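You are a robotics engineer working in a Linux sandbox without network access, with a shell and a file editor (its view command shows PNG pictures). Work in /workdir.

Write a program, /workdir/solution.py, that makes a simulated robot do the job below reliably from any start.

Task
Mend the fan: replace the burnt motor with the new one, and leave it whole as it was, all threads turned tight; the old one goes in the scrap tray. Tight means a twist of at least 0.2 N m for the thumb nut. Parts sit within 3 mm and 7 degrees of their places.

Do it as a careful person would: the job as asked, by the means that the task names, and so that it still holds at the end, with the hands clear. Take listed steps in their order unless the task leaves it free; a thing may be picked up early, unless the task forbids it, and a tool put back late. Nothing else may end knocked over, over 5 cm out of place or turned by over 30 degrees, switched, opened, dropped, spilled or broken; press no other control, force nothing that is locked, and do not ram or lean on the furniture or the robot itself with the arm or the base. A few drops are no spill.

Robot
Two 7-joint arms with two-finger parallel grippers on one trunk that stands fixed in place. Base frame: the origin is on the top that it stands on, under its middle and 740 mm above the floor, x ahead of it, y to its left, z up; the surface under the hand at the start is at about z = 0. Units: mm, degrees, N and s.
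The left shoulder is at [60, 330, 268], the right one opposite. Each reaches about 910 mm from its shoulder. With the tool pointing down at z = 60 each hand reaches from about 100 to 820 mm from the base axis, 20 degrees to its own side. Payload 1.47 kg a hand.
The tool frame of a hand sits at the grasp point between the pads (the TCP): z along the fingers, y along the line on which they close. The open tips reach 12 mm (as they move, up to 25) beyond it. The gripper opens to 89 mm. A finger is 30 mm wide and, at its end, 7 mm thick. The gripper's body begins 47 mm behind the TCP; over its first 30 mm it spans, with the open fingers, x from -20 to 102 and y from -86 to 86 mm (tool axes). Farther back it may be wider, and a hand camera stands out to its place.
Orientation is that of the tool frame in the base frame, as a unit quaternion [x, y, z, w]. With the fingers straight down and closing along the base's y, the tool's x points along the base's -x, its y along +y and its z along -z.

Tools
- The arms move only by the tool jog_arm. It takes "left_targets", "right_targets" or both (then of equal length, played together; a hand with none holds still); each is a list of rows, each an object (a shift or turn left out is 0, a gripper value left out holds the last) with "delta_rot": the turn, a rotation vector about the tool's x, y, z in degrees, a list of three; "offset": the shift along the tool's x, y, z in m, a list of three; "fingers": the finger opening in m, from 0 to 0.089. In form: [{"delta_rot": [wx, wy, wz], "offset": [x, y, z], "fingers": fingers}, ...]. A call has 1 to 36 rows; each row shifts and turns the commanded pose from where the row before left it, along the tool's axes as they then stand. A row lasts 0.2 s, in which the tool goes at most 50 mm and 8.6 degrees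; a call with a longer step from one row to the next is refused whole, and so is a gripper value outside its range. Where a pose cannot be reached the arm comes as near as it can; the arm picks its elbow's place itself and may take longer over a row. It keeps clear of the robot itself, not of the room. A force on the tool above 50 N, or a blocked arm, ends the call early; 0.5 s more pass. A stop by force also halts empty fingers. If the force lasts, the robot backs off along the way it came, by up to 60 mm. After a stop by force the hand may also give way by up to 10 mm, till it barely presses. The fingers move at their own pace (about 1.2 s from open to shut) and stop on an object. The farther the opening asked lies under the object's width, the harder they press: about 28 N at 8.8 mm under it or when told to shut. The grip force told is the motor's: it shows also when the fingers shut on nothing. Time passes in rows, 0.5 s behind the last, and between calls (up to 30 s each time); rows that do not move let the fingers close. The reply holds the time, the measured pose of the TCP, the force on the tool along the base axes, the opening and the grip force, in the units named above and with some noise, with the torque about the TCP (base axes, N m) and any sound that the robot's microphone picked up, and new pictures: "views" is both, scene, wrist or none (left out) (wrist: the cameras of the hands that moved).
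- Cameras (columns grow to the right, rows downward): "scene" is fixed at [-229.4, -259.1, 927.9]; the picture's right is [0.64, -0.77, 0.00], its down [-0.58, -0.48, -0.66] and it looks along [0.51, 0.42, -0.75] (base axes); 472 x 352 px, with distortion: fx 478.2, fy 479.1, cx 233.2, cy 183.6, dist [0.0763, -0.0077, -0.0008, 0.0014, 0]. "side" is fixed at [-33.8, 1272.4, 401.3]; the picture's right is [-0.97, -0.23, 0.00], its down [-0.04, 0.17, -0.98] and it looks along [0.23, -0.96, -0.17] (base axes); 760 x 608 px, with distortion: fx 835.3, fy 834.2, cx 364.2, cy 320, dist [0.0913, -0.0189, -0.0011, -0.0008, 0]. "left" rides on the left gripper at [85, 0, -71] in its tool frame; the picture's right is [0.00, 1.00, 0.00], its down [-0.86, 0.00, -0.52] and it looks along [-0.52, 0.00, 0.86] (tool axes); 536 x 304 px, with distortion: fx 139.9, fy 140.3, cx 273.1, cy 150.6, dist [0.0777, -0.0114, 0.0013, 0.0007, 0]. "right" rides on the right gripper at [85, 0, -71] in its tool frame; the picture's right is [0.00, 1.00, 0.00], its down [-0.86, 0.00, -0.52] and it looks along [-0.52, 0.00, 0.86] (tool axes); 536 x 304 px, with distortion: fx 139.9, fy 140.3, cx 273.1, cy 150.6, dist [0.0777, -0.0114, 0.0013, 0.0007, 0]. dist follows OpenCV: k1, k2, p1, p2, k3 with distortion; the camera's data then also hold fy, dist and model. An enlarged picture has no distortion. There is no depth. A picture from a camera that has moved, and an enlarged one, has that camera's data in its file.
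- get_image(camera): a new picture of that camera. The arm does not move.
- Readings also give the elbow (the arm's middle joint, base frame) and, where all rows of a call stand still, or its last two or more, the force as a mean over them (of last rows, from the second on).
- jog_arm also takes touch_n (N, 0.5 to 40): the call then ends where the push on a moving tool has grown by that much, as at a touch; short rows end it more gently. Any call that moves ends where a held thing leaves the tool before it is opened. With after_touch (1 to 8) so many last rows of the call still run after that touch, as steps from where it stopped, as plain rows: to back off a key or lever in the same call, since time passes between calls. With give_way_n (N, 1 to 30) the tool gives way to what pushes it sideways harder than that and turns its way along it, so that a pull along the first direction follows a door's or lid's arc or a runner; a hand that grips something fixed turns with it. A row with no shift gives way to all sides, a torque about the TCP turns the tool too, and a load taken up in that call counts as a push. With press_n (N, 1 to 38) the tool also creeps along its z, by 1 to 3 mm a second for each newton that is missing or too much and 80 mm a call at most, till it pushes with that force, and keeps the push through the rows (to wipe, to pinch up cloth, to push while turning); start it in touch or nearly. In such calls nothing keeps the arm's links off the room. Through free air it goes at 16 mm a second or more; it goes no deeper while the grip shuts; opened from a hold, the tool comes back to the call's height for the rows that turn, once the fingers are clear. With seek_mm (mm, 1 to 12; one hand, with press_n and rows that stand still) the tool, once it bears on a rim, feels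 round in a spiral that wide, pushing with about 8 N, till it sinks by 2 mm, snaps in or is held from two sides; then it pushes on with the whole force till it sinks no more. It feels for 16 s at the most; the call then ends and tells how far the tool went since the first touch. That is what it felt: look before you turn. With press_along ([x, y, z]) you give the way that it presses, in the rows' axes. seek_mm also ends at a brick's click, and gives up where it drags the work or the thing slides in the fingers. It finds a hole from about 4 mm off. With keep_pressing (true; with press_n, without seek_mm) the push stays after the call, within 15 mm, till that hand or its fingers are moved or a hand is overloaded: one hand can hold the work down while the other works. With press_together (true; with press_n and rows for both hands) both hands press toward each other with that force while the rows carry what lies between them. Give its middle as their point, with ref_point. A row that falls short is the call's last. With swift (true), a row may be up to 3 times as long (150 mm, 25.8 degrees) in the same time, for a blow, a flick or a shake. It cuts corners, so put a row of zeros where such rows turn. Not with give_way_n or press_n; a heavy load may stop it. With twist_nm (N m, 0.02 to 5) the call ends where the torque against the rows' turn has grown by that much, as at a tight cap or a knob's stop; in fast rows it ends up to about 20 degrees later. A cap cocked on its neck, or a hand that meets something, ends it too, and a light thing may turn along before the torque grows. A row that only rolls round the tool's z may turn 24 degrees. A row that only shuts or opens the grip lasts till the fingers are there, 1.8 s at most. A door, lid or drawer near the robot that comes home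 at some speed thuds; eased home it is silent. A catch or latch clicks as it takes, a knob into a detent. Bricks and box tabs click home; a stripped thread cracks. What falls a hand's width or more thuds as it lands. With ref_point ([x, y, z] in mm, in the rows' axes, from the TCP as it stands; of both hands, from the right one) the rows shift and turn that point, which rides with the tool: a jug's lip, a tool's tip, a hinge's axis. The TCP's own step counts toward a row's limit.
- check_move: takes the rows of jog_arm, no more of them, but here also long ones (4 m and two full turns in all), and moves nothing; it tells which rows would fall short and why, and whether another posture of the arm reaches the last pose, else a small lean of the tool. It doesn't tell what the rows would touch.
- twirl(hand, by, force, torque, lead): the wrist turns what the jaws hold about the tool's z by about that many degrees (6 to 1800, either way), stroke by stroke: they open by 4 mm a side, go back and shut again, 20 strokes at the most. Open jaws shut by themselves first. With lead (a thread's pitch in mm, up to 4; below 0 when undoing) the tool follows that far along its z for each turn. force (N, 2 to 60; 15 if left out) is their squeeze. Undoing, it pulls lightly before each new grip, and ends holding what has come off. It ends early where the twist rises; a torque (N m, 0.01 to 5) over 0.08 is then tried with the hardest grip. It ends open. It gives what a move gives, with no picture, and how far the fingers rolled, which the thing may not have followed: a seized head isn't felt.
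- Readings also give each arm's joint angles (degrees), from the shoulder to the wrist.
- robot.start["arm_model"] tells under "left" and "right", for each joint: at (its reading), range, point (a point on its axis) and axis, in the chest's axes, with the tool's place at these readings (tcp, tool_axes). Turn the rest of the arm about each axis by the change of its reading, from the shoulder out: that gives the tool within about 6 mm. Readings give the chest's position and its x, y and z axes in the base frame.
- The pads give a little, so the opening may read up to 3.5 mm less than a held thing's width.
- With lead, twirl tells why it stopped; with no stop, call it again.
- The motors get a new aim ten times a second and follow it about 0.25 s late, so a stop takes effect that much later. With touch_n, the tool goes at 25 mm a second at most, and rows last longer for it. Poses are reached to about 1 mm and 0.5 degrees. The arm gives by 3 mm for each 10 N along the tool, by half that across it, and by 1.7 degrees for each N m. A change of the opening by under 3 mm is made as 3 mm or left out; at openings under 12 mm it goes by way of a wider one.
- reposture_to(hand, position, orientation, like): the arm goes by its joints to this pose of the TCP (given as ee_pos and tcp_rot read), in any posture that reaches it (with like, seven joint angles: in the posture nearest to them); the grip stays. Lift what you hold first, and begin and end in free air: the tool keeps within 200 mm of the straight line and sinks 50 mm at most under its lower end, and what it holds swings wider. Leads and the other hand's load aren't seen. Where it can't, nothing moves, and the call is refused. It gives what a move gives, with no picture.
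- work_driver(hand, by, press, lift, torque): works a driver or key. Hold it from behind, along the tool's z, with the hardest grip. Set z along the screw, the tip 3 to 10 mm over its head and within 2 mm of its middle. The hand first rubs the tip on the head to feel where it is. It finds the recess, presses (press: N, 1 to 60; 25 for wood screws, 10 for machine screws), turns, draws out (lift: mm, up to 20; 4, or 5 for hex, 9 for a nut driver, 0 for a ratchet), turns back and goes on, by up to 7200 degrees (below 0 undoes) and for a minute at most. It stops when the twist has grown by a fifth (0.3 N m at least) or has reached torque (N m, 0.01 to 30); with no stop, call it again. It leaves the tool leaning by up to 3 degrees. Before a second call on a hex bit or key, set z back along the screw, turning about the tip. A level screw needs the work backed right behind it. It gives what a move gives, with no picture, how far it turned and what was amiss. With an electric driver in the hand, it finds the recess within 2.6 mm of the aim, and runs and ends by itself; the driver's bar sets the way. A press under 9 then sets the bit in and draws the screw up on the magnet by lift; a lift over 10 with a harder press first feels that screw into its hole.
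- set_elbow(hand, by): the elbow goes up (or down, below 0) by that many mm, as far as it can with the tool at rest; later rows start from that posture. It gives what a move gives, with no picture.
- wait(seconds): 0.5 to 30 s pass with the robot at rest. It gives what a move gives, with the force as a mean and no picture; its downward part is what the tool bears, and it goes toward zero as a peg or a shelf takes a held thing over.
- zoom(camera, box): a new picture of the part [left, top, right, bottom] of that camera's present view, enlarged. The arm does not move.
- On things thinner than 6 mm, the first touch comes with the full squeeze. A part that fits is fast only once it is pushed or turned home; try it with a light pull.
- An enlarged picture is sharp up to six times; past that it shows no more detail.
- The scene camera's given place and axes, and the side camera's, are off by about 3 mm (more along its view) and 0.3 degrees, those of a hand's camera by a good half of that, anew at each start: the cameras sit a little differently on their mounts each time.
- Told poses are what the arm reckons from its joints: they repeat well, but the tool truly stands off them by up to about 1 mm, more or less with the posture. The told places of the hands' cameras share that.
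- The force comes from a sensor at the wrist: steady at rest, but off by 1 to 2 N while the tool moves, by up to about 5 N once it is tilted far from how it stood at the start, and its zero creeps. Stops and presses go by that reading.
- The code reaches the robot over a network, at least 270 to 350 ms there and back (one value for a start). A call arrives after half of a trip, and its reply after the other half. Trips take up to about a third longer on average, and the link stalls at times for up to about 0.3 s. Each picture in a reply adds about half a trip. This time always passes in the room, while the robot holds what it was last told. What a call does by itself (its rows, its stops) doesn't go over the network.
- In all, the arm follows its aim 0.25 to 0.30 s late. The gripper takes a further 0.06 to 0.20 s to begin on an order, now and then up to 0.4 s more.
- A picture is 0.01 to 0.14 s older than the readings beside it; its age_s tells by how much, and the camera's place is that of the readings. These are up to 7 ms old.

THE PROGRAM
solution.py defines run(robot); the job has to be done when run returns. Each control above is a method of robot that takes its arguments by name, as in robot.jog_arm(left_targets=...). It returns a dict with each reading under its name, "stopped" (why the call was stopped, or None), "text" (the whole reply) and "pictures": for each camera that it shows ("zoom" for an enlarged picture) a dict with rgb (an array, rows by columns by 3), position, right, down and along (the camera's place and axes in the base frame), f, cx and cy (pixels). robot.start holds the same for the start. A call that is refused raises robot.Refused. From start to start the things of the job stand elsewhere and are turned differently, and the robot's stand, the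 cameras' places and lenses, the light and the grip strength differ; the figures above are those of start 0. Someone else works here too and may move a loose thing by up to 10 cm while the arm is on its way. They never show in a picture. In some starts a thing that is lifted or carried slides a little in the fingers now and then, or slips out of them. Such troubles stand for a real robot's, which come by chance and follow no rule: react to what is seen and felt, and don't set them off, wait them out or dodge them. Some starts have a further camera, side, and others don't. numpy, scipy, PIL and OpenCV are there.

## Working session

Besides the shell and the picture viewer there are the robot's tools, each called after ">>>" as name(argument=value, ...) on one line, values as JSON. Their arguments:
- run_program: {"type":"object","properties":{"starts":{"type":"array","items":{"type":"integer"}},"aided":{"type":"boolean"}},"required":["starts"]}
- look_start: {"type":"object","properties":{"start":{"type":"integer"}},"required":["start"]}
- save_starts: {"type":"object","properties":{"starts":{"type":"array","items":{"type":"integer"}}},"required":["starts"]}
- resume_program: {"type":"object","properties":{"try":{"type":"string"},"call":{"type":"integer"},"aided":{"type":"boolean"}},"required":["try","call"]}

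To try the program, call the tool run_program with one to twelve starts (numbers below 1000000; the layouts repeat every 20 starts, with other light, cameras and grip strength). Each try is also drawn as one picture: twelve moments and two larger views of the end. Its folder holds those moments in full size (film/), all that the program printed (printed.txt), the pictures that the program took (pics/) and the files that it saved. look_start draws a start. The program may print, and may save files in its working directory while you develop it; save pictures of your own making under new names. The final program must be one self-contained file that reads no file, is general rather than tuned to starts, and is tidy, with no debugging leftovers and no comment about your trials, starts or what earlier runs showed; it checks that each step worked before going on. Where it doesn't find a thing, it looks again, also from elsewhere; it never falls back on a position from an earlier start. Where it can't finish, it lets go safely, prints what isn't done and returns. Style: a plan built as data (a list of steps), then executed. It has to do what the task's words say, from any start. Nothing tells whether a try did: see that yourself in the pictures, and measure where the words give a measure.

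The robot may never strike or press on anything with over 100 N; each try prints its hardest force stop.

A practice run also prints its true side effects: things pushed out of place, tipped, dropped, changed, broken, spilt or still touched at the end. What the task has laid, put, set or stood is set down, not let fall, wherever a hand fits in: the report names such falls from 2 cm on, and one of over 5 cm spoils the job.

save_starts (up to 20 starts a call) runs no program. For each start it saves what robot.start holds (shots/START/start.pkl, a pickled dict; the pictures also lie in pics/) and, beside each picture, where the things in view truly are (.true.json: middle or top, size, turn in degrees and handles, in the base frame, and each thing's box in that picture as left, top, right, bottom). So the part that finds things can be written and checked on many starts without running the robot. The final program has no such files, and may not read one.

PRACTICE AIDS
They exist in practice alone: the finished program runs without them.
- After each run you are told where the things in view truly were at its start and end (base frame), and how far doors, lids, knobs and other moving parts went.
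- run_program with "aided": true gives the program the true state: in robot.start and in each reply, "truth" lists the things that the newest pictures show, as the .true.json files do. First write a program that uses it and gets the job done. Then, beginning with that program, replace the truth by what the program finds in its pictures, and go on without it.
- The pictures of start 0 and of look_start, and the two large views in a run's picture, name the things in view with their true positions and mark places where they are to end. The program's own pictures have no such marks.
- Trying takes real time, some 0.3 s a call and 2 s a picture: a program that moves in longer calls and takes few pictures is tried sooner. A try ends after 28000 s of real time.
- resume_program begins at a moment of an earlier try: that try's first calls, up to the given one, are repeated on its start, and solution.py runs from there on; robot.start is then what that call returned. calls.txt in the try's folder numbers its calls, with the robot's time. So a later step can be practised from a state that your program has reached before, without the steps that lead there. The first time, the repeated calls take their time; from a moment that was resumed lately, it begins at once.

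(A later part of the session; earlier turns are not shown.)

>>> run_program(starts=[1,2,9,4,12,13,28,46,47,54,57,63], aided=true)

```text
start 1: the program ran to its end; ended at 1702 s after 773 calls; force stops 0; side effects: none; picture: runs/037_start1/film.png
truly, at the start (base frame, mm): new motor middle [194.0, 308.0, 41.0], turned -5.0 degrees; motor bridge middle [180.0, 160.0, 46.0], turned -90.0 degrees; fan wheel middle [181.0, 159.0, 86.0], turned -90.0 degrees; thumb nut middle [180.0, 214.0, 60.0], turned -90.0 degrees; thumb nut middle [180.0, 106.0, 60.0], turned -90.0 degrees; fan guard middle [180.0, 160.0, 112.0], turned -90.0 degrees; burnt motor middle [194.0, 160.0, 47.0], turned -90.0 degrees; scrap top [240.0, -200.0, 4.0], turned -90.0 degrees; leaflet middle [427.0, 118.0, 133.0], turned -102.0 degrees
truly, at the end (base frame, mm): new motor middle [191.0, 162.0, 47.0], turned -89.0 degrees; motor bridge middle [177.0, 161.0, 46.0], turned -90.0 degrees; fan wheel middle [178.0, 161.0, 86.0], turned -86.0 degrees; thumb nut middle [178.0, 216.0, 60.0], turned 11.0 degrees; thumb nut middle [178.0, 108.0, 60.0], turned 61.0 degrees; fan guard middle [178.0, 162.0, 112.0], turned -90.0 degrees; burnt motor middle [254.0, -200.0, 45.0], turned -90.0 degrees; scrap top [240.0, -200.0, 4.0], turned -90.0 degrees
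Beginning a step again: the new motor slipped out of the fingers
The fan is mended.

start 2: the program ran to its end; ended at 2076 s after 896 calls; force stops 0; side effects: none; picture: runs/037_start2/film.png
truly, at the start (base frame, mm): new motor middle [26.0, 137.0, 41.0], turned 157.0 degrees; motor bridge middle [180.0, 10.0, 46.0], turned -90.0 degrees; fan wheel middle [181.0, 9.0, 86.0], turned -90.0 degrees; thumb nut middle [180.0, 64.0, 60.0], turned -90.0 degrees; fan guard middle [180.0, 10.0, 112.0], turned -90.0 degrees; burnt motor middle [194.0, 10.0, 47.0], turned -90.0 degrees; scrap top [240.0, -350.0, 4.0], turned -90.0 degrees; leaflet middle [394.0, 52.0, 133.0], turned -92.0 degrees; scrap tray middle [240.0, -350.0, 18.0], turned -90.0 degrees; fan frame middle [180.0, 10.0, 53.0], turned -90.0 degrees
truly, at the end (base frame, mm): new motor middle [193.0, 14.0, 47.0], turned -90.0 degrees; motor bridge middle [180.0, 14.0, 46.0], turned -90.0 degrees; fan wheel middle [180.0, 12.0, 86.0], turned -90.0 degrees; thumb nut middle [179.0, 67.0, 60.0], turned -105.0 degrees; thumb nut middle [180.0, -41.0, 60.0], turned -89.0 degrees; fan guard middle [180.0, 13.0, 112.0], turned -90.0 degrees; burnt motor middle [225.0, -341.0, 45.0], turned -45.0 degrees; scrap top [240.0, -350.0, 4.0], turned -90.0 degrees
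Beginning a step again: the first nut slipped out of the fingers
Beginning a step again: the grommet slipped out of the fingers
The fan is mended.

start 9: the program ran to its end; ended at 2034 s after 935 calls; force stops 0; side effects: none; picture: runs/037_start9/film.png
truly, at the start (base frame, mm): new motor middle [323.0, 91.0, 41.0], turned -40.0 degrees; grommet middle [180.0, 60.0, 45.0], turned -90.0 degrees; motor bridge middle [180.0, 60.0, 46.0], turned -90.0 degrees; fan wheel middle [181.0, 59.0, 86.0], turned -90.0 degrees; thumb nut middle [180.0, 114.0, 60.0], turned -90.0 degrees; thumb nut middle [180.0, 6.0, 60.0], turned -90.0 degrees; fan guard middle [180.0, 60.0, 112.0], turned -90.0 degrees; burnt motor middle [194.0, 60.0, 47.0], turned -90.0 degrees; scrap top [240.0, -300.0, 4.0], turned -90.0 degrees; leaflet middle [518.0, 110.0, 133.0], turned -89.0 degrees; scrap tray middle [240.0, -300.0, 18.0], turned -90.0 degrees; fan frame middle [180.0, 60.0, 53.0], turned -90.0 degrees
truly, at the end (base frame, mm): new motor middle [194.0, 71.0, 47.0], turned -91.0 degrees; grommet middle [180.0, 71.0, 45.0], turned -90.0 degrees; motor bridge middle [180.0, 70.0, 46.0], turned -90.0 degrees; fan wheel middle [181.0, 71.0, 86.0], turned -92.0 degrees; thumb nut middle [181.0, 125.0, 60.0], turned -36.0 degrees; thumb nut middle [180.0, 17.0, 60.0], turned 176.0 degrees; fan guard middle [180.0, 71.0, 112.0], turned -91.0 degrees; burnt motor middle [253.0, -300.0, 45.0], turned -90.0 degrees; scrap top [240.0, -300.0, 4.0], turned -90.0 degrees
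Beginning a step again: the second nut slipped out of the fingers
Beginning a step again: the bridge slipped out of the fingers
Beginning a step again: the fingers missed the bridge
Beginning a step again: the fingers missed the bridge
Beginning a step again: the fingers missed the bridge
Beginning a step again: the fingers missed the bridge
Beginning a step again: the fingers missed the bridge
Beginning a step again: the bridge slipped out of the fingers
Beginning a step again: no hand can get at the bridge
Beginning a step again: the wheel slipped out of the fingers
The fan is mended.

start 4: the program ran to its end; ended at 1576 s after 715 calls; force stops 0; side effects: none; picture: runs/037_start4/film.png
truly, at the start (base frame, mm): new motor middle [351.0, 236.0, 41.0], turned 178.0 degrees; grommet middle [180.0, 110.0, 45.0], turned -90.0 degrees; motor bridge middle [180.0, 110.0, 46.0], turned -90.0 degrees; fan wheel middle [181.0, 109.0, 86.0], turned -90.0 degrees; thumb nut middle [180.0, 164.0, 60.0], turned -90.0 degrees; thumb nut middle [180.0, 56.0, 60.0], turned -90.0 degrees; fan guard middle [180.0, 110.0, 112.0], turned -90.0 degrees; burnt motor middle [194.0, 110.0, 47.0], turned -90.0 degrees; scrap top [240.0, -250.0, 4.0], turned -90.0 degrees; leaflet middle [511.0, 83.0, 133.0], turned -89.0 degrees; fan frame middle [180.0, 110.0, 53.0], turned -90.0 degrees
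truly, at the end (base frame, mm): new motor middle [193.0, 111.0, 47.0], turned -89.0 degrees; grommet middle [180.0, 110.0, 45.0], turned -87.0 degrees; motor bridge middle [180.0, 110.0, 46.0], turned -90.0 degrees; fan wheel middle [181.0, 109.0, 86.0], turned -90.0 degrees; thumb nut middle [179.0, 165.0, 60.0], turned 117.0 degrees; thumb nut middle [180.0, 57.0, 60.0], turned -180.0 degrees; fan guard middle [180.0, 111.0, 112.0], turned -90.0 degrees; burnt motor middle [253.0, -250.0, 45.0], turned -90.0 degrees; scrap top [240.0, -250.0, 4.0], turned -90.0 degrees
Beginning a step again: the new motor slipped out of the fingers
The fan is mended.

start 12: the program ran to its end; ended at 1562 s after 626 calls; force stops 0; side effects: none; picture: runs/037_start12/film.png
truly, at the start (base frame, mm): new motor middle [311.0, 303.0, 41.0], turned 70.0 degrees; grommet middle [180.0, 60.0, 45.0], turned -90.0 degrees; motor bridge middle [180.0, 60.0, 46.0], turned -90.0 degrees; fan wheel middle [181.0, 59.0, 86.0], turned -90.0 degrees; thumb nut middle [180.0, 114.0, 60.0], turned -90.0 degrees; thumb nut middle [180.0, 6.0, 60.0], turned -90.0 degrees; fan guard middle [180.0, 60.0, 112.0], turned -90.0 degrees; burnt motor middle [194.0, 60.0, 47.0], turned -90.0 degrees; scrap top [240.0, -300.0, 4.0], turned -90.0 degrees; leaflet middle [472.0, 20.0, 133.0], turned -97.0 degrees; fan frame middle [180.0, 60.0, 53.0], turned -90.0 degrees; scrap tray middle [240.0, -300.0, 18.0], turned -90.0 degrees
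truly, at the end (base frame, mm): 
Beginning a step again: the burnt motor slipped out of the fingers
Beginning a step again: the fingers missed the grommet
Beginning a step again: the bridge slipped out of the fingers
Beginning a step again: no hand can get at the bridge
Beginning a step again: no hand can get at the bridge
Beginning a step again: no hand can get at the bridge
Beginning a step again: no hand can get at the bridge
Beginning a step again: no hand can get at the bridge
Beginning a step again: no hand can get at the bridge
Beginning a step again: no hand can get at the bridge
Giving up: no hand can get at the bridge
Not done: put in bridge; screw on first nut; screw on second nut; put in wheel; snap on guard; clear hands

start 13: the program ran to its end; ended at 1593 s after 734 calls; force stops 0; side effects: none; picture: runs/037_start13/film.png
truly, at the start (base frame, mm): new motor middle [212.0, 359.0, 41.0], turned 145.0 degrees; grommet middle [180.0, 60.0, 45.0], turned -90.0 degrees; motor bridge middle [180.0, 60.0, 46.0], turned -90.0 degrees; fan wheel middle [181.0, 59.0, 86.0], turned -90.0 degrees; thumb nut middle [180.0, 114.0, 60.0], turned -90.0 degrees; thumb nut middle [180.0, 6.0, 60.0], turned -90.0 degrees; fan guard middle [180.0, 60.0, 112.0], turned -90.0 degrees; burnt motor middle [194.0, 60.0, 47.0], turned -90.0 degrees; scrap top [240.0, -300.0, 4.0], turned -90.0 degrees; leaflet middle [471.0, 82.0, 133.0], turned -98.0 degrees; fan frame middle [180.0, 60.0, 53.0], turned -90.0 degrees; scrap tray middle [240.0, -300.0, 18.0], turned -90.0 degrees
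truly, at the end (base frame, mm): new motor middle [196.0, 55.0, 47.0], turned -91.0 degrees; grommet middle [183.0, 56.0, 45.0], turned -90.0 degrees; motor bridge middle [182.0, 55.0, 46.0], turned -91.0 degrees; fan wheel middle [183.0, 55.0, 86.0], turned -91.0 degrees; thumb nut middle [182.0, 110.0, 60.0], turned 67.0 degrees; thumb nut middle [181.0, 2.0, 60.0], turned -125.0 degrees; fan guard middle [182.0, 56.0, 112.0], turned -90.0 degrees; burnt motor middle [253.0, -299.0, 45.0], turned -90.0 degrees; scrap top [240.0, -300.0, 4.0], turned -90.0 degrees
Beginning a step again: the new motor is not where it was
The fan is mended.

start 28: the program ran to its end; ended at 2327 s after 900 calls; force stops 0; side effects: none; picture: runs/037_start28/film.png
truly, at the start (base frame, mm): new motor middle [228.0, 210.0, 41.0], turned -152.0 degrees; grommet middle [180.0, 10.0, 45.0], turned -90.0 degrees; motor bridge middle [180.0, 10.0, 46.0], turned -90.0 degrees; fan wheel middle [181.0, 9.0, 86.0], turned -90.0 degrees; thumb nut middle [180.0, 64.0, 60.0], turned -90.0 degrees; thumb nut middle [180.0, -44.0, 60.0], turned -90.0 degrees; fan guard middle [180.0, 10.0, 112.0], turned -90.0 degrees; burnt motor middle [194.0, 10.0, 47.0], turned -90.0 degrees; scrap top [240.0, -350.0, 4.0], turned -90.0 degrees; leaflet middle [462.0, 13.0, 133.0], turned -72.0 degrees; scrap tray middle [240.0, -350.0, 18.0], turned -90.0 degrees; fan frame middle [180.0, 10.0, 53.0], turned -90.0 degrees
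truly, at the end (base frame, mm): new motor middle [196.0, 11.0, 47.0], turned -90.0 degrees; grommet middle [183.0, 11.0, 45.0], turned -90.0 degrees; motor bridge middle [183.0, 11.0, 46.0], turned -90.0 degrees; fan wheel middle [184.0, 10.0, 86.0], turned -81.0 degrees; thumb nut middle [183.0, 65.0, 60.0], turned 75.0 degrees; thumb nut middle [183.0, -43.0, 60.0], turned 115.0 degrees; fan guard middle [244.0, -1.0, 70.0], turned -30.0 degrees; burnt motor middle [229.0, -341.0, 45.0], turned -45.0 degrees; scrap top [240.0, -350.0, 4.0], turned -90.0 degrees
Beginning a step again: the guard slipped out of the fingers
Beginning a step again: the guard is not to be found
Beginning a step again: the guard is not to be found
Beginning a step again: the right arm has no clear way
Giving up: the right arm has no clear way
Not done: snap on guard; clear hands

start 46: the program ran to its end; ended at 1406 s after 693 calls; force stops 0; side effects: none; picture: runs/037_start46/film.png
truly, at the start (base frame, mm): new motor middle [176.0, 150.0, 41.0], turned -78.0 degrees; grommet middle [180.0, -40.0, 45.0], turned -90.0 degrees; motor bridge middle [180.0, -40.0, 46.0], turned -90.0 degrees; fan wheel middle [181.0, -41.0, 86.0], turned -90.0 degrees; thumb nut middle [180.0, 14.0, 60.0], turned -90.0 degrees; thumb nut middle [180.0, -94.0, 60.0], turned -90.0 degrees; fan guard middle [180.0, -40.0, 112.0], turned -90.0 degrees; burnt motor middle [193.0, -40.0, 47.0], turned -90.0 degrees; scrap top [240.0, -400.0, 4.0], turned -90.0 degrees; leaflet middle [510.0, -62.0, 133.0], turned -86.0 degrees; scrap tray middle [240.0, -400.0, 18.0], turned -90.0 degrees; fan frame middle [180.0, -40.0, 53.0], turned -90.0 degrees
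truly, at the end (base frame, mm): new motor middle [193.0, -43.0, 47.0], turned -90.0 degrees; grommet middle [180.0, -43.0, 45.0], turned -90.0 degrees; motor bridge middle [179.0, -44.0, 46.0], turned -90.0 degrees; fan wheel middle [180.0, -44.0, 86.0], turned -92.0 degrees; thumb nut middle [180.0, 11.0, 60.0], turned 70.0 degrees; thumb nut middle [179.0, -97.0, 60.0], turned 52.0 degrees; fan guard middle [180.0, -43.0, 112.0], turned -90.0 degrees; burnt motor middle [253.0, -402.0, 45.0], turned -90.0 degrees; scrap top [240.0, -400.0, 4.0], turned -90.0 degrees
The fan is mended.

start 47: the program ran to its end; ended at 1627 s after 768 calls; force stops 0; side effects: none; picture: runs/037_start47/film.png
truly, at the start (base frame, mm): new motor middle [270.0, 242.0, 41.0], turned 0.0 degrees; grommet middle [180.0, 60.0, 45.0], turned -90.0 degrees; motor bridge middle [180.0, 60.0, 46.0], turned -90.0 degrees; fan wheel middle [181.0, 59.0, 86.0], turned -90.0 degrees; thumb nut middle [180.0, 114.0, 60.0], turned -90.0 degrees; thumb nut middle [180.0, 6.0, 60.0], turned -90.0 degrees; fan guard middle [180.0, 60.0, 112.0], turned -90.0 degrees; burnt motor middle [194.0, 60.0, 47.0], turned -90.0 degrees; scrap top [240.0, -300.0, 4.0], turned -90.0 degrees; leaflet middle [474.0, 20.0, 133.0], turned -80.0 degrees; fan frame middle [180.0, 60.0, 53.0], turned -90.0 degrees
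truly, at the end (base frame, mm): new motor middle [191.0, 61.0, 47.0], turned -89.0 degrees; grommet middle [178.0, 61.0, 45.0], turned -87.0 degrees; motor bridge middle [177.0, 61.0, 46.0], turned -89.0 degrees; fan wheel middle [179.0, 60.0, 86.0], turned -90.0 degrees; thumb nut middle [177.0, 116.0, 60.0], turned -5.0 degrees; thumb nut middle [178.0, 8.0, 60.0], turned -120.0 degrees; fan guard middle [178.0, 62.0, 112.0], turned -89.0 degrees; burnt motor middle [254.0, -301.0, 45.0], turned -90.0 degrees; scrap top [240.0, -300.0, 4.0], turned -90.0 degrees
Beginning a step again: the second nut slipped out of the fingers
Beginning a step again: the second nut slipped out of the fingers
Beginning a step again: the second nut slipped out of the fingers
The fan is mended.

start 54: the program ran to its end; ended at 1498 s after 697 calls; force stops 0; side effects: none; picture: runs/037_start54/film.png
truly, at the start (base frame, mm): new motor middle [72.0, 138.0, 41.0], turned -161.0 degrees; grommet middle [180.0, -140.0, 45.0], turned -90.0 degrees; motor bridge middle [180.0, -140.0, 46.0], turned -90.0 degrees; fan wheel middle [181.0, -141.0, 86.0], turned -90.0 degrees; thumb nut middle [180.0, -86.0, 60.0], turned -90.0 degrees; thumb nut middle [180.0, -194.0, 60.0], turned -90.0 degrees; fan guard middle [180.0, -140.0, 112.0], turned -90.0 degrees; burnt motor middle [194.0, -140.0, 47.0], turned -90.0 degrees; scrap top [240.0, -500.0, 4.0], turned -90.0 degrees; leaflet middle [435.0, -94.0, 133.0], turned -102.0 degrees; scrap tray middle [240.0, -500.0, 18.0], turned -90.0 degrees; fan frame middle [180.0, -140.0, 53.0], turned -90.0 degrees
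truly, at the end (base frame, mm): new motor middle [197.0, -135.0, 47.0], turned -90.0 degrees; grommet middle [183.0, -135.0, 45.0], turned -90.0 degrees; motor bridge middle [183.0, -134.0, 46.0], turned -90.0 degrees; fan wheel middle [184.0, -136.0, 86.0], turned -90.0 degrees; thumb nut middle [183.0, -81.0, 60.0], turned 68.0 degrees; thumb nut middle [183.0, -189.0, 60.0], turned 68.0 degrees; fan guard middle [183.0, -135.0, 112.0], turned -90.0 degrees; burnt motor middle [252.0, -502.0, 45.0], turned -90.0 degrees; scrap top [240.0, -500.0, 4.0], turned -90.0 degrees; scrap tray middle [240.0, -500.0, 18.0], turned -90.0 degrees
The fan is mended.

start 57: the program ran to its end; ended at 1172 s after 435 calls; force stops 0; side effects: none; picture: runs/037_start57/film.png
truly, at the start (base frame, mm): new motor middle [193.0, 243.0, 41.0], turned 66.0 degrees; grommet middle [180.0, 10.0, 45.0], turned -90.0 degrees; motor bridge middle [180.0, 10.0, 46.0], turned -90.0 degrees; fan wheel middle [181.0, 9.0, 86.0], turned -90.0 degrees; thumb nut middle [180.0, 64.0, 60.0], turned -90.0 degrees; thumb nut middle [180.0, -44.0, 60.0], turned -90.0 degrees; fan guard middle [180.0, 10.0, 112.0], turned -90.0 degrees; burnt motor middle [194.0, 10.0, 47.0], turned -90.0 degrees; scrap top [240.0, -350.0, 4.0], turned -90.0 degrees; leaflet middle [437.0, -81.0, 133.0], turned -92.0 degrees; fan frame middle [180.0, 10.0, 53.0], turned -90.0 degrees; scrap tray middle [240.0, -350.0, 18.0], turned -90.0 degrees
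truly, at the end (base frame, mm): new motor middle [225.0, 43.0, 27.0], turned -63.0 degrees; grommet middle [110.0, 159.0, 7.0], turned -45.0 degrees; motor bridge middle [215.0, -134.0, 6.0], turned 0.0 degrees; fan wheel middle [320.0, 222.0, 16.0], turned -89.0 degrees; thumb nut middle [235.0, 160.0, 9.0], turned 34.0 degrees; thumb nut middle [172.0, 159.0, 9.0], turned -68.0 degrees; fan guard middle [425.0, -428.0, 14.0], turned 0.0 degrees; burnt motor middle [254.0, -351.0, 45.0], turned -90.0 degrees; scrap top [240.0, -350.0, 4.0], turned -90.0 degrees
Beginning a step again: the new motor slipped out of the fingers
Beginning a step again: the new motor slipped out of the fingers
Beginning a step again: no hand can get at the new motor
Beginning a step again: no hand can get at the new motor
Beginning a step again: no hand can get at the new motor
Beginning a step again: no hand can get at the new motor
Beginning a step again: no hand can get at the new motor
Beginning a step again: no hand can get at the new motor
Giving up: no hand can get at the new motor
Not done: put in new motor; put in grommet; put in bridge; screw on first nut; screw on second nut; put in wheel; snap on guard; clear hands

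start 63: the program ran to its end; ended at 1494 s after 706 calls; force stops 0; side effects: none; picture: runs/037_start63/film.png
truly, at the start (base frame, mm): new motor middle [230.0, 105.0, 41.0], turned -1.0 degrees; grommet middle [180.0, -40.0, 45.0], turned -90.0 degrees; motor bridge middle [180.0, -40.0, 46.0], turned -90.0 degrees; fan wheel middle [181.0, -41.0, 86.0], turned -90.0 degrees; thumb nut middle [180.0, 14.0, 60.0], turned -90.0 degrees; thumb nut middle [180.0, -94.0, 60.0], turned -90.0 degrees; fan guard middle [180.0, -40.0, 112.0], turned -90.0 degrees; burnt motor middle [193.0, -40.0, 47.0], turned -90.0 degrees; scrap top [240.0, -400.0, 4.0], turned -90.0 degrees; leaflet middle [481.0, -110.0, 133.0], turned -89.0 degrees; scrap tray middle [240.0, -400.0, 18.0], turned -90.0 degrees; fan frame middle [180.0, -40.0, 53.0], turned -90.0 degrees
truly, at the end (base frame, mm): new motor middle [193.0, -40.0, 47.0], turned -89.0 degrees; grommet middle [179.0, -40.0, 45.0], turned -91.0 degrees; motor bridge middle [180.0, -40.0, 46.0], turned -90.0 degrees; fan wheel middle [180.0, -41.0, 86.0], turned -91.0 degrees; thumb nut middle [180.0, 14.0, 60.0], turned 75.0 degrees; thumb nut middle [179.0, -94.0, 60.0], turned 60.0 degrees; fan guard middle [179.0, -40.0, 112.0], turned -90.0 degrees; burnt motor middle [253.0, -400.0, 45.0], turned -90.0 degrees; scrap top [240.0, -400.0, 4.0], turned -90.0 degrees
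The fan is mended.
```

```bash
cd /workdir; cat dev/slips.py | head -30; python dev/slips.py 037 | cut -c1-230 | head -90
```

```text
import re,sys,glob
for f in sorted(glob.glob(f'runs/{sys.argv[1]}_start*/log.txt')):
    step=''; last={}; n=0; held={}
    out=[]
    for l in open(f):
        if l.startswith('=='): step=l[3:].split(' call')[0]
        m=re.match(r'\s+\[(\d+)\] t=(\d+) (\w) (\S+) (.*?)p=\[(.*?)\].* w=([\d.]+) g=([\d.]+)',l)
        if not m: continue
        c,t,s,what,opt,p,w,g=m.groups(); w=float(w); g=float(g)
        if '[0.0]' in opt: held[s]=(w,int(t),p) if w>5 else None; continue
        if re.search(r'\[0\.\d+\]',opt): held[s]=None; continue
        if held.get(s) and (g<22 or abs(w-held[s][0])>1.5 or 'thud' in l):
            out.append(f"   {step} [{c}] {what} dt={int(t)-held[s][1]} p={' '.join(p.split())} from {' '.join(held[s][2].split())} w={held[s][0]}->{w} g={g} {'thud' if 'thud' in l else ''}")
            held[s]=(w,)+held[s][1:] if w>3 else None
    print(f, c); print('\n'.join(out[:14]))
runs/037_start1/log.txt 773
   put_in ['new motor'] [353] jog_5 dt=13 p=200.1 307.8 183.3 from 199.7 308.2 33.5 w=71.3->0.0 g=22.8 thud
   put_in ['grommet'] [461] jog_34 dt=18 p=179.6 163. 70.4 from 172.5 -36.5 26.9 w=14.0->24.8 g=28.1 
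runs/037_start12/log.txt 626
   scrap ['burnt motor'] [324] jog_5 dt=15 p=195.3 61.8 203.9 from 195.7 61.2 43.8 w=46.0->0.0 g=22.1 thud
   put_in ['grommet'] [517] jog_34 dt=16 p=179.3 60.8 70.3 from 319.2 149.8 27.1 w=13.6->24.8 g=28.2 
   put_in ['bridge'] [538] jog_5 dt=12 p=172.6 211.3 169.2 from 172.8 211.5 29.4 w=34.0->0.0 g=22.1 thud
runs/037_start13/log.txt 734
   unscrew ['first nut'] [166] jog_15 dt=4 p=179.7 6.6 99.7 from 180. 7.3 85.7 w=24.8->24.8 g=4.1 
   put_in ['grommet'] [433] jog_34 dt=17 p=182.4 57.4 69.9 from 320.5 122.8 26.7 w=13.6->24.8 g=27.5 
runs/037_start2/log.txt 896
   unscrew ['first nut'] [175] jog_5 dt=14 p=179.6 -43.7 189.6 from 180.1 -43.6 86. w=24.3->0.0 g=20.4 thud
   put_in ['grommet'] [435] jog_5 dt=14 p=551.6 -234.8 176.8 from 551.9 -234.7 27.1 w=13.7->0.0 g=23.4 thud
   put_in ['grommet'] [575] jog_34 dt=24 p=179.8 11.8 65.1 from 550.9 -235.3 27. w=13.7->24.9 g=27.4 
runs/037_start28/log.txt 892
   put_in ['grommet'] [386] jog_34 dt=18 p=181.4 9.8 65.6 from 278. -173.1 27.4 w=14.0->24.8 g=27.7 
   snap_on ['guard'] [666] repo dt=15 p=222.5 33. 379.9 from 361.7 351.2 38.6 w=31.6->0.0 g=21.7 thud
runs/037_start4/log.txt 715
   put_in ['new motor'] [346] jog_5 dt=15 p=350.8 235.5 203.2 from 350.9 235.5 38.4 w=46.0->0.0 g=21.9 thud
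   put_in ['grommet'] [400] jog_34 dt=19 p=179.8 110.5 65.3 from 340.5 -7.9 27.3 w=14.0->24.8 g=28.0 
runs/037_start46/log.txt 693
   put_in ['grommet'] [380] jog_34 dt=17 p=179. -43.1 65.2 from 318.6 -98.6 27.3 w=13.9->24.8 g=27.8 
runs/037_start47/log.txt 768
   unscrew ['second nut'] [255] repo dt=15 p=152.5 192.4 205.6 from 178.5 115.4 86. w=24.0->0.0 g=23.2 thud
   unscrew ['second nut'] [280] jog_7 dt=5 p=187. 216.9 167.5 from 209.2 216. 36. w=22.8->0.0 g=19.5 
   unscrew ['second nut'] [332] jog_12 dt=2 p=409. -344.1 53.7 from 409.3 -344.3 31.4 w=24.8->0.0 g=13.5 
   put_in ['grommet'] [463] jog_34 dt=20 p=178.6 61.3 65.6 from 318.8 -16.5 27.5 w=14.0->24.8 g=27.6 
runs/037_start54/log.txt 697
   put_in ['grommet'] [393] jog_34 dt=20 p=182.8 -139.5 70.8 from 509.6 241.7 27.6 w=14.0->24.8 g=28.1 
runs/037_start57/log.txt 435
   put_in ['new motor'] [354] jog_4 dt=15 p=194.9 10.2 93.5 from 193.3 243.3 38.9 w=46.1->4.8 g=2.0 thud
   put_in ['new motor'] [355] jog_4 dt=16 p=195.2 10.1 93.6 from 193.3 243.3 38.9 w=4.8->0.0 g=21.7 
runs/037_start63/log.txt 706
   put_in ['grommet'] [376] jog_34 dt=20 p=180.6 -42.5 65.1 from 319.6 50.4 27.4 w=13.6->24.9 g=28.3 
runs/037_start9/log.txt 935
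   unscrew ['second nut'] [255] jog_5 dt=11 p=180.5 119. 139.5 from 181. 118.3 86. w=23.9->0.0 g=22.7 
   put_in ['grommet'] [426] jog_34 dt=18 p=180.6 68.2 70.5 from 236.6 196.4 27.3 w=14.0->24.7 g=27.5 
   put_in ['bridge'] [448] jog_5 dt=14 p=363. -118.9 188.9 from 363. -118.4 29.2 w=34.1->0.0 g=16.7 thud
   put_in ['bridge'] [558] jog_12 dt=1 p=433.3 -146.4 39.7 from 433.4 -146.6 31. w=29.6->0.0 g=22.6 
   put_in ['wheel'] [848] jog_5 dt=14 p=214.7 -118.1 204.2 from 214.7 -118.2 44. w=17.9->0.0 g=22.8 thud
```

```bash
cd /workdir; for r in 57 28 12; do echo "#### $r"; grep "^!!\|    grip \|hunt \|found \|TEST\|look_round" runs/037_start$r/log.txt | grep -v REFUSED | awk '/slipped/{f=1} f' | cut -c1-200 | head -32; done
```

```text
#### 57
!! Beginning a step again: the new motor slipped out of the fingers
    hunt new motor last [181.5  10.2  54.7] y0.0
    look_round [195.   10.1   0. ] 170 [360, 362]
    look_round [203.  -53.9  30. ] 103 [364, 366]
    found new motor astray [184.9   9.7   7.3] y-5.1 l16.2 mid [187.6  13.6  49.9] cpu 88 TRUE [([192.0, 11.0, 47.0], 0)]
    grip new motor cost 40.4 right makeshift True short 0.0 tool [171.   15.2  78.2] y76.7 l175.2
!! Beginning a step again: the new motor slipped out of the fingers
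    hunt new motor last [ 242.4 -116.8  149.3] y19.0 l18.7
    look_round [ 242.1 -108.9    0. ] 170 [378, 380]
    look_round [188.1  33.1  42. ] 103 [382, 384]
    found new motor astray [209.4  35.   65.1] y27.7 l136.6 mid [225.4  43.4  26.3] cpu 33 TRUE [([225.0, 43.0, 27.0], 136)]
    grip new motor cost inf None
!! Beginning a step again: no hand can get at the new motor
    hunt new motor last [209.4  35.   65.1] y27.7 l136.6
    look_round [225.4  43.4   0. ] 170 [386, 388]
    look_round [183.4  29.4  30. ] 103 [390, 392]
    found new motor astray [209.3  35.1  65.2] y28.1 l136.6 mid [225.3  43.5  26.4] cpu 38 TRUE [([225.0, 43.0, 27.0], 136)]
    grip new motor cost inf None
!! Beginning a step again: no hand can get at the new motor
    hunt new motor last [209.3  35.1  65.2] y28.1 l136.6
    look_round [225.3  43.5   0. ] 170 [394, 396]
    look_round [183.3  29.5  30. ] 103 [398, 400]
    found new motor astray [210.4  35.4  64.9] y29.1 l138.4 mid [225.2  43.5  25.6] cpu 39 TRUE [([225.0, 43.0, 27.0], 136)]
    grip new motor cost inf None
!! Beginning a step again: no hand can get at the new motor
    hunt new motor last [210.4  35.4  64.9] y29.1 l138.4
    look_round [225.2  43.5   0. ] 170 [402, 404]
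    look_round [183.2  29.5  30. ] 103 [406, 408]
    found new motor astray [209.5  35.1  65.6] y27.5 l136.3 mid [225.7  43.5  26.9] cpu 36 TRUE [([225.0, 43.0, 27.0], 136)]
    grip new motor cost inf None
!! Beginning a step again: no hand can get at the new motor
    hunt new motor last [209.5  35.1  65.6] y27.5 l136.3
#### 28
!! Beginning a step again: the guard slipped out of the fingers
    hunt guard last [223.8  33.7 341.1] y38.6
    look_round [223.8  33.8   0. ] 170 [669, 671]
    look_round [247.8  77.8  10. ] 181 [673, 675]
    look_round [223.8  33.8 105. ] 181 [677, 679]
    look_round [ 8. 31. 10.] 181 [689, 691]
    look_round [  -1. -464.   10.] 181 [710, 715]
    look_round [ 188. -290.   10.] 181 [722, 724]
!! Beginning a step again: the guard is not to be found
    hunt guard last [223.8  33.7 341.1] y38.6
    look_round [223.8  33.8   0. ] 170 [746, 748]
    look_round [247.8  77.8  10. ] 181 [750, 752]
    look_round [223.8  33.8 105. ] 181 [754, 756]
    look_round [  26. -467.   10.] 181 [765, 770]
    look_round [14. 28. 10.] 181 [777, 779]
    look_round [ 191. -287.   10.] 181 [788, 790]
!! Beginning a step again: the guard is not to be found
    hunt guard last [223.8  33.7 341.1] y38.6
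    look_round [223.8  33.8   0. ] 170 [817, 819]
    look_round [247.8  79.8  10. ] 181 [821, 823]
    look_round [223.8  33.8 105. ] 181 [825, 827]
    look_round [11. 31. 10.] 181 [837, 839]
!! Beginning a step again: the right arm has no clear way
    hunt guard last [223.8  33.7 341.1] y38.6
    look_round [223.8  33.8   0. ] 170 [865, 867]
    look_round [247.8  77.8  10. ] 181 [869, 871]
    look_round [223.8  33.8 105. ] 181 [873, 875]
!! Giving up: the right arm has no clear way
!! Not done: snap on guard; clear hands
#### 12
!! Beginning a step again: the burnt motor slipped out of the fingers
    hunt burnt motor last [181.1  61.8 166. ] y0.5
    look_round [194.6  61.8   0. ] 170 [327, 329]
    look_round [ 220.6 -138.2   96. ] 103 [331, 333]
    look_round [ 222.6 -120.2  108. ] 103 [335, 337]
    look_round [307.1  63.6  18. ] 103 [339, 341]
    look_round [217.1  62.   29.9] 103 [343, 345]
    found burnt motor astray [205.7  69.8   5.8] y-9.6 l0.7 mid [219.   67.   46.4] cpu 310 TRUE [([218.0, 67.0, 47.0], 0)]
    grip burnt motor cost 39.7 left makeshift True short 0.0 tool [205.6  68.9  79. ] y-34.6 l179.3
    hunt burnt motor last [320. 169.   0.] y90.0
    look_round [320.  182.5   0. ] 170 [365, 367]
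    look_round [334.  156.5   6. ] 103 [369, 371]
    look_round [334.  210.5  24. ] 103 [373, 375]
    found burnt motor table [321.7 168.4   0. ] y88.2 mid [322.2 181.9  40.6] cpu 104 TRUE [([321.0, 181.0, 41.0], 0)]
    grip burnt motor cost 11.0 left makeshift False short 0.0 tool [322.2 182.4  38.1] y180.0 l180.0
    grip new motor cost 16.6 right makeshift False short 0.0 tool [312.7 302.3  38.1] y-90.0 l180.0
    grip grommet cost 12.2 right makeshift False short 0.0 tool [320.1   1.4  26.9] y0.0 l180.0
!! Beginning a step again: the fingers missed the grommet
    hunt grommet last [319.8   0.9   0. ] y45.0
    look_round [319.8   0.9   0. ] 170 [446, 448]
    look_round [ 285.8 -199.1   42. ] 42 [450, 452]
    look_round [ 223.8 -199.1   42. ] 42 [454, 456]
    look_round [151.8 -41.1   8. ] 42 [458, 460]
    look_round [319.8   0.9   8. ] 42 [462, 464]
    look_round [335. -47.   6.] 42 [473, 475]
    found grommet table [334.4 -48.8   0. ] y144.8 mid [334.4 -48.8   7.4] cpu 49 TRUE [([333.0, -49.0, 7.0], 0)]
    grip grommet cost 34.4 left makeshift False short 0.0 tool [334.4 -48.8  26.9] y-45.0 l180.0
    grip grommet cost 18.2 right makeshift False short 0.0 tool [321.8 149.8  26.9] y0.0 l180.0
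    grip bridge cost 15.4 right makeshift False short 0.0 tool [172.6 211.3  29.2] y0.0 l180.0
    TEST DROP ('bridge', 'put_in') 140 0 0
!! Beginning a step again: the bridge slipped out of the fingers
    hunt bridge last [172.1 211.3 139.8] y-89.9
```

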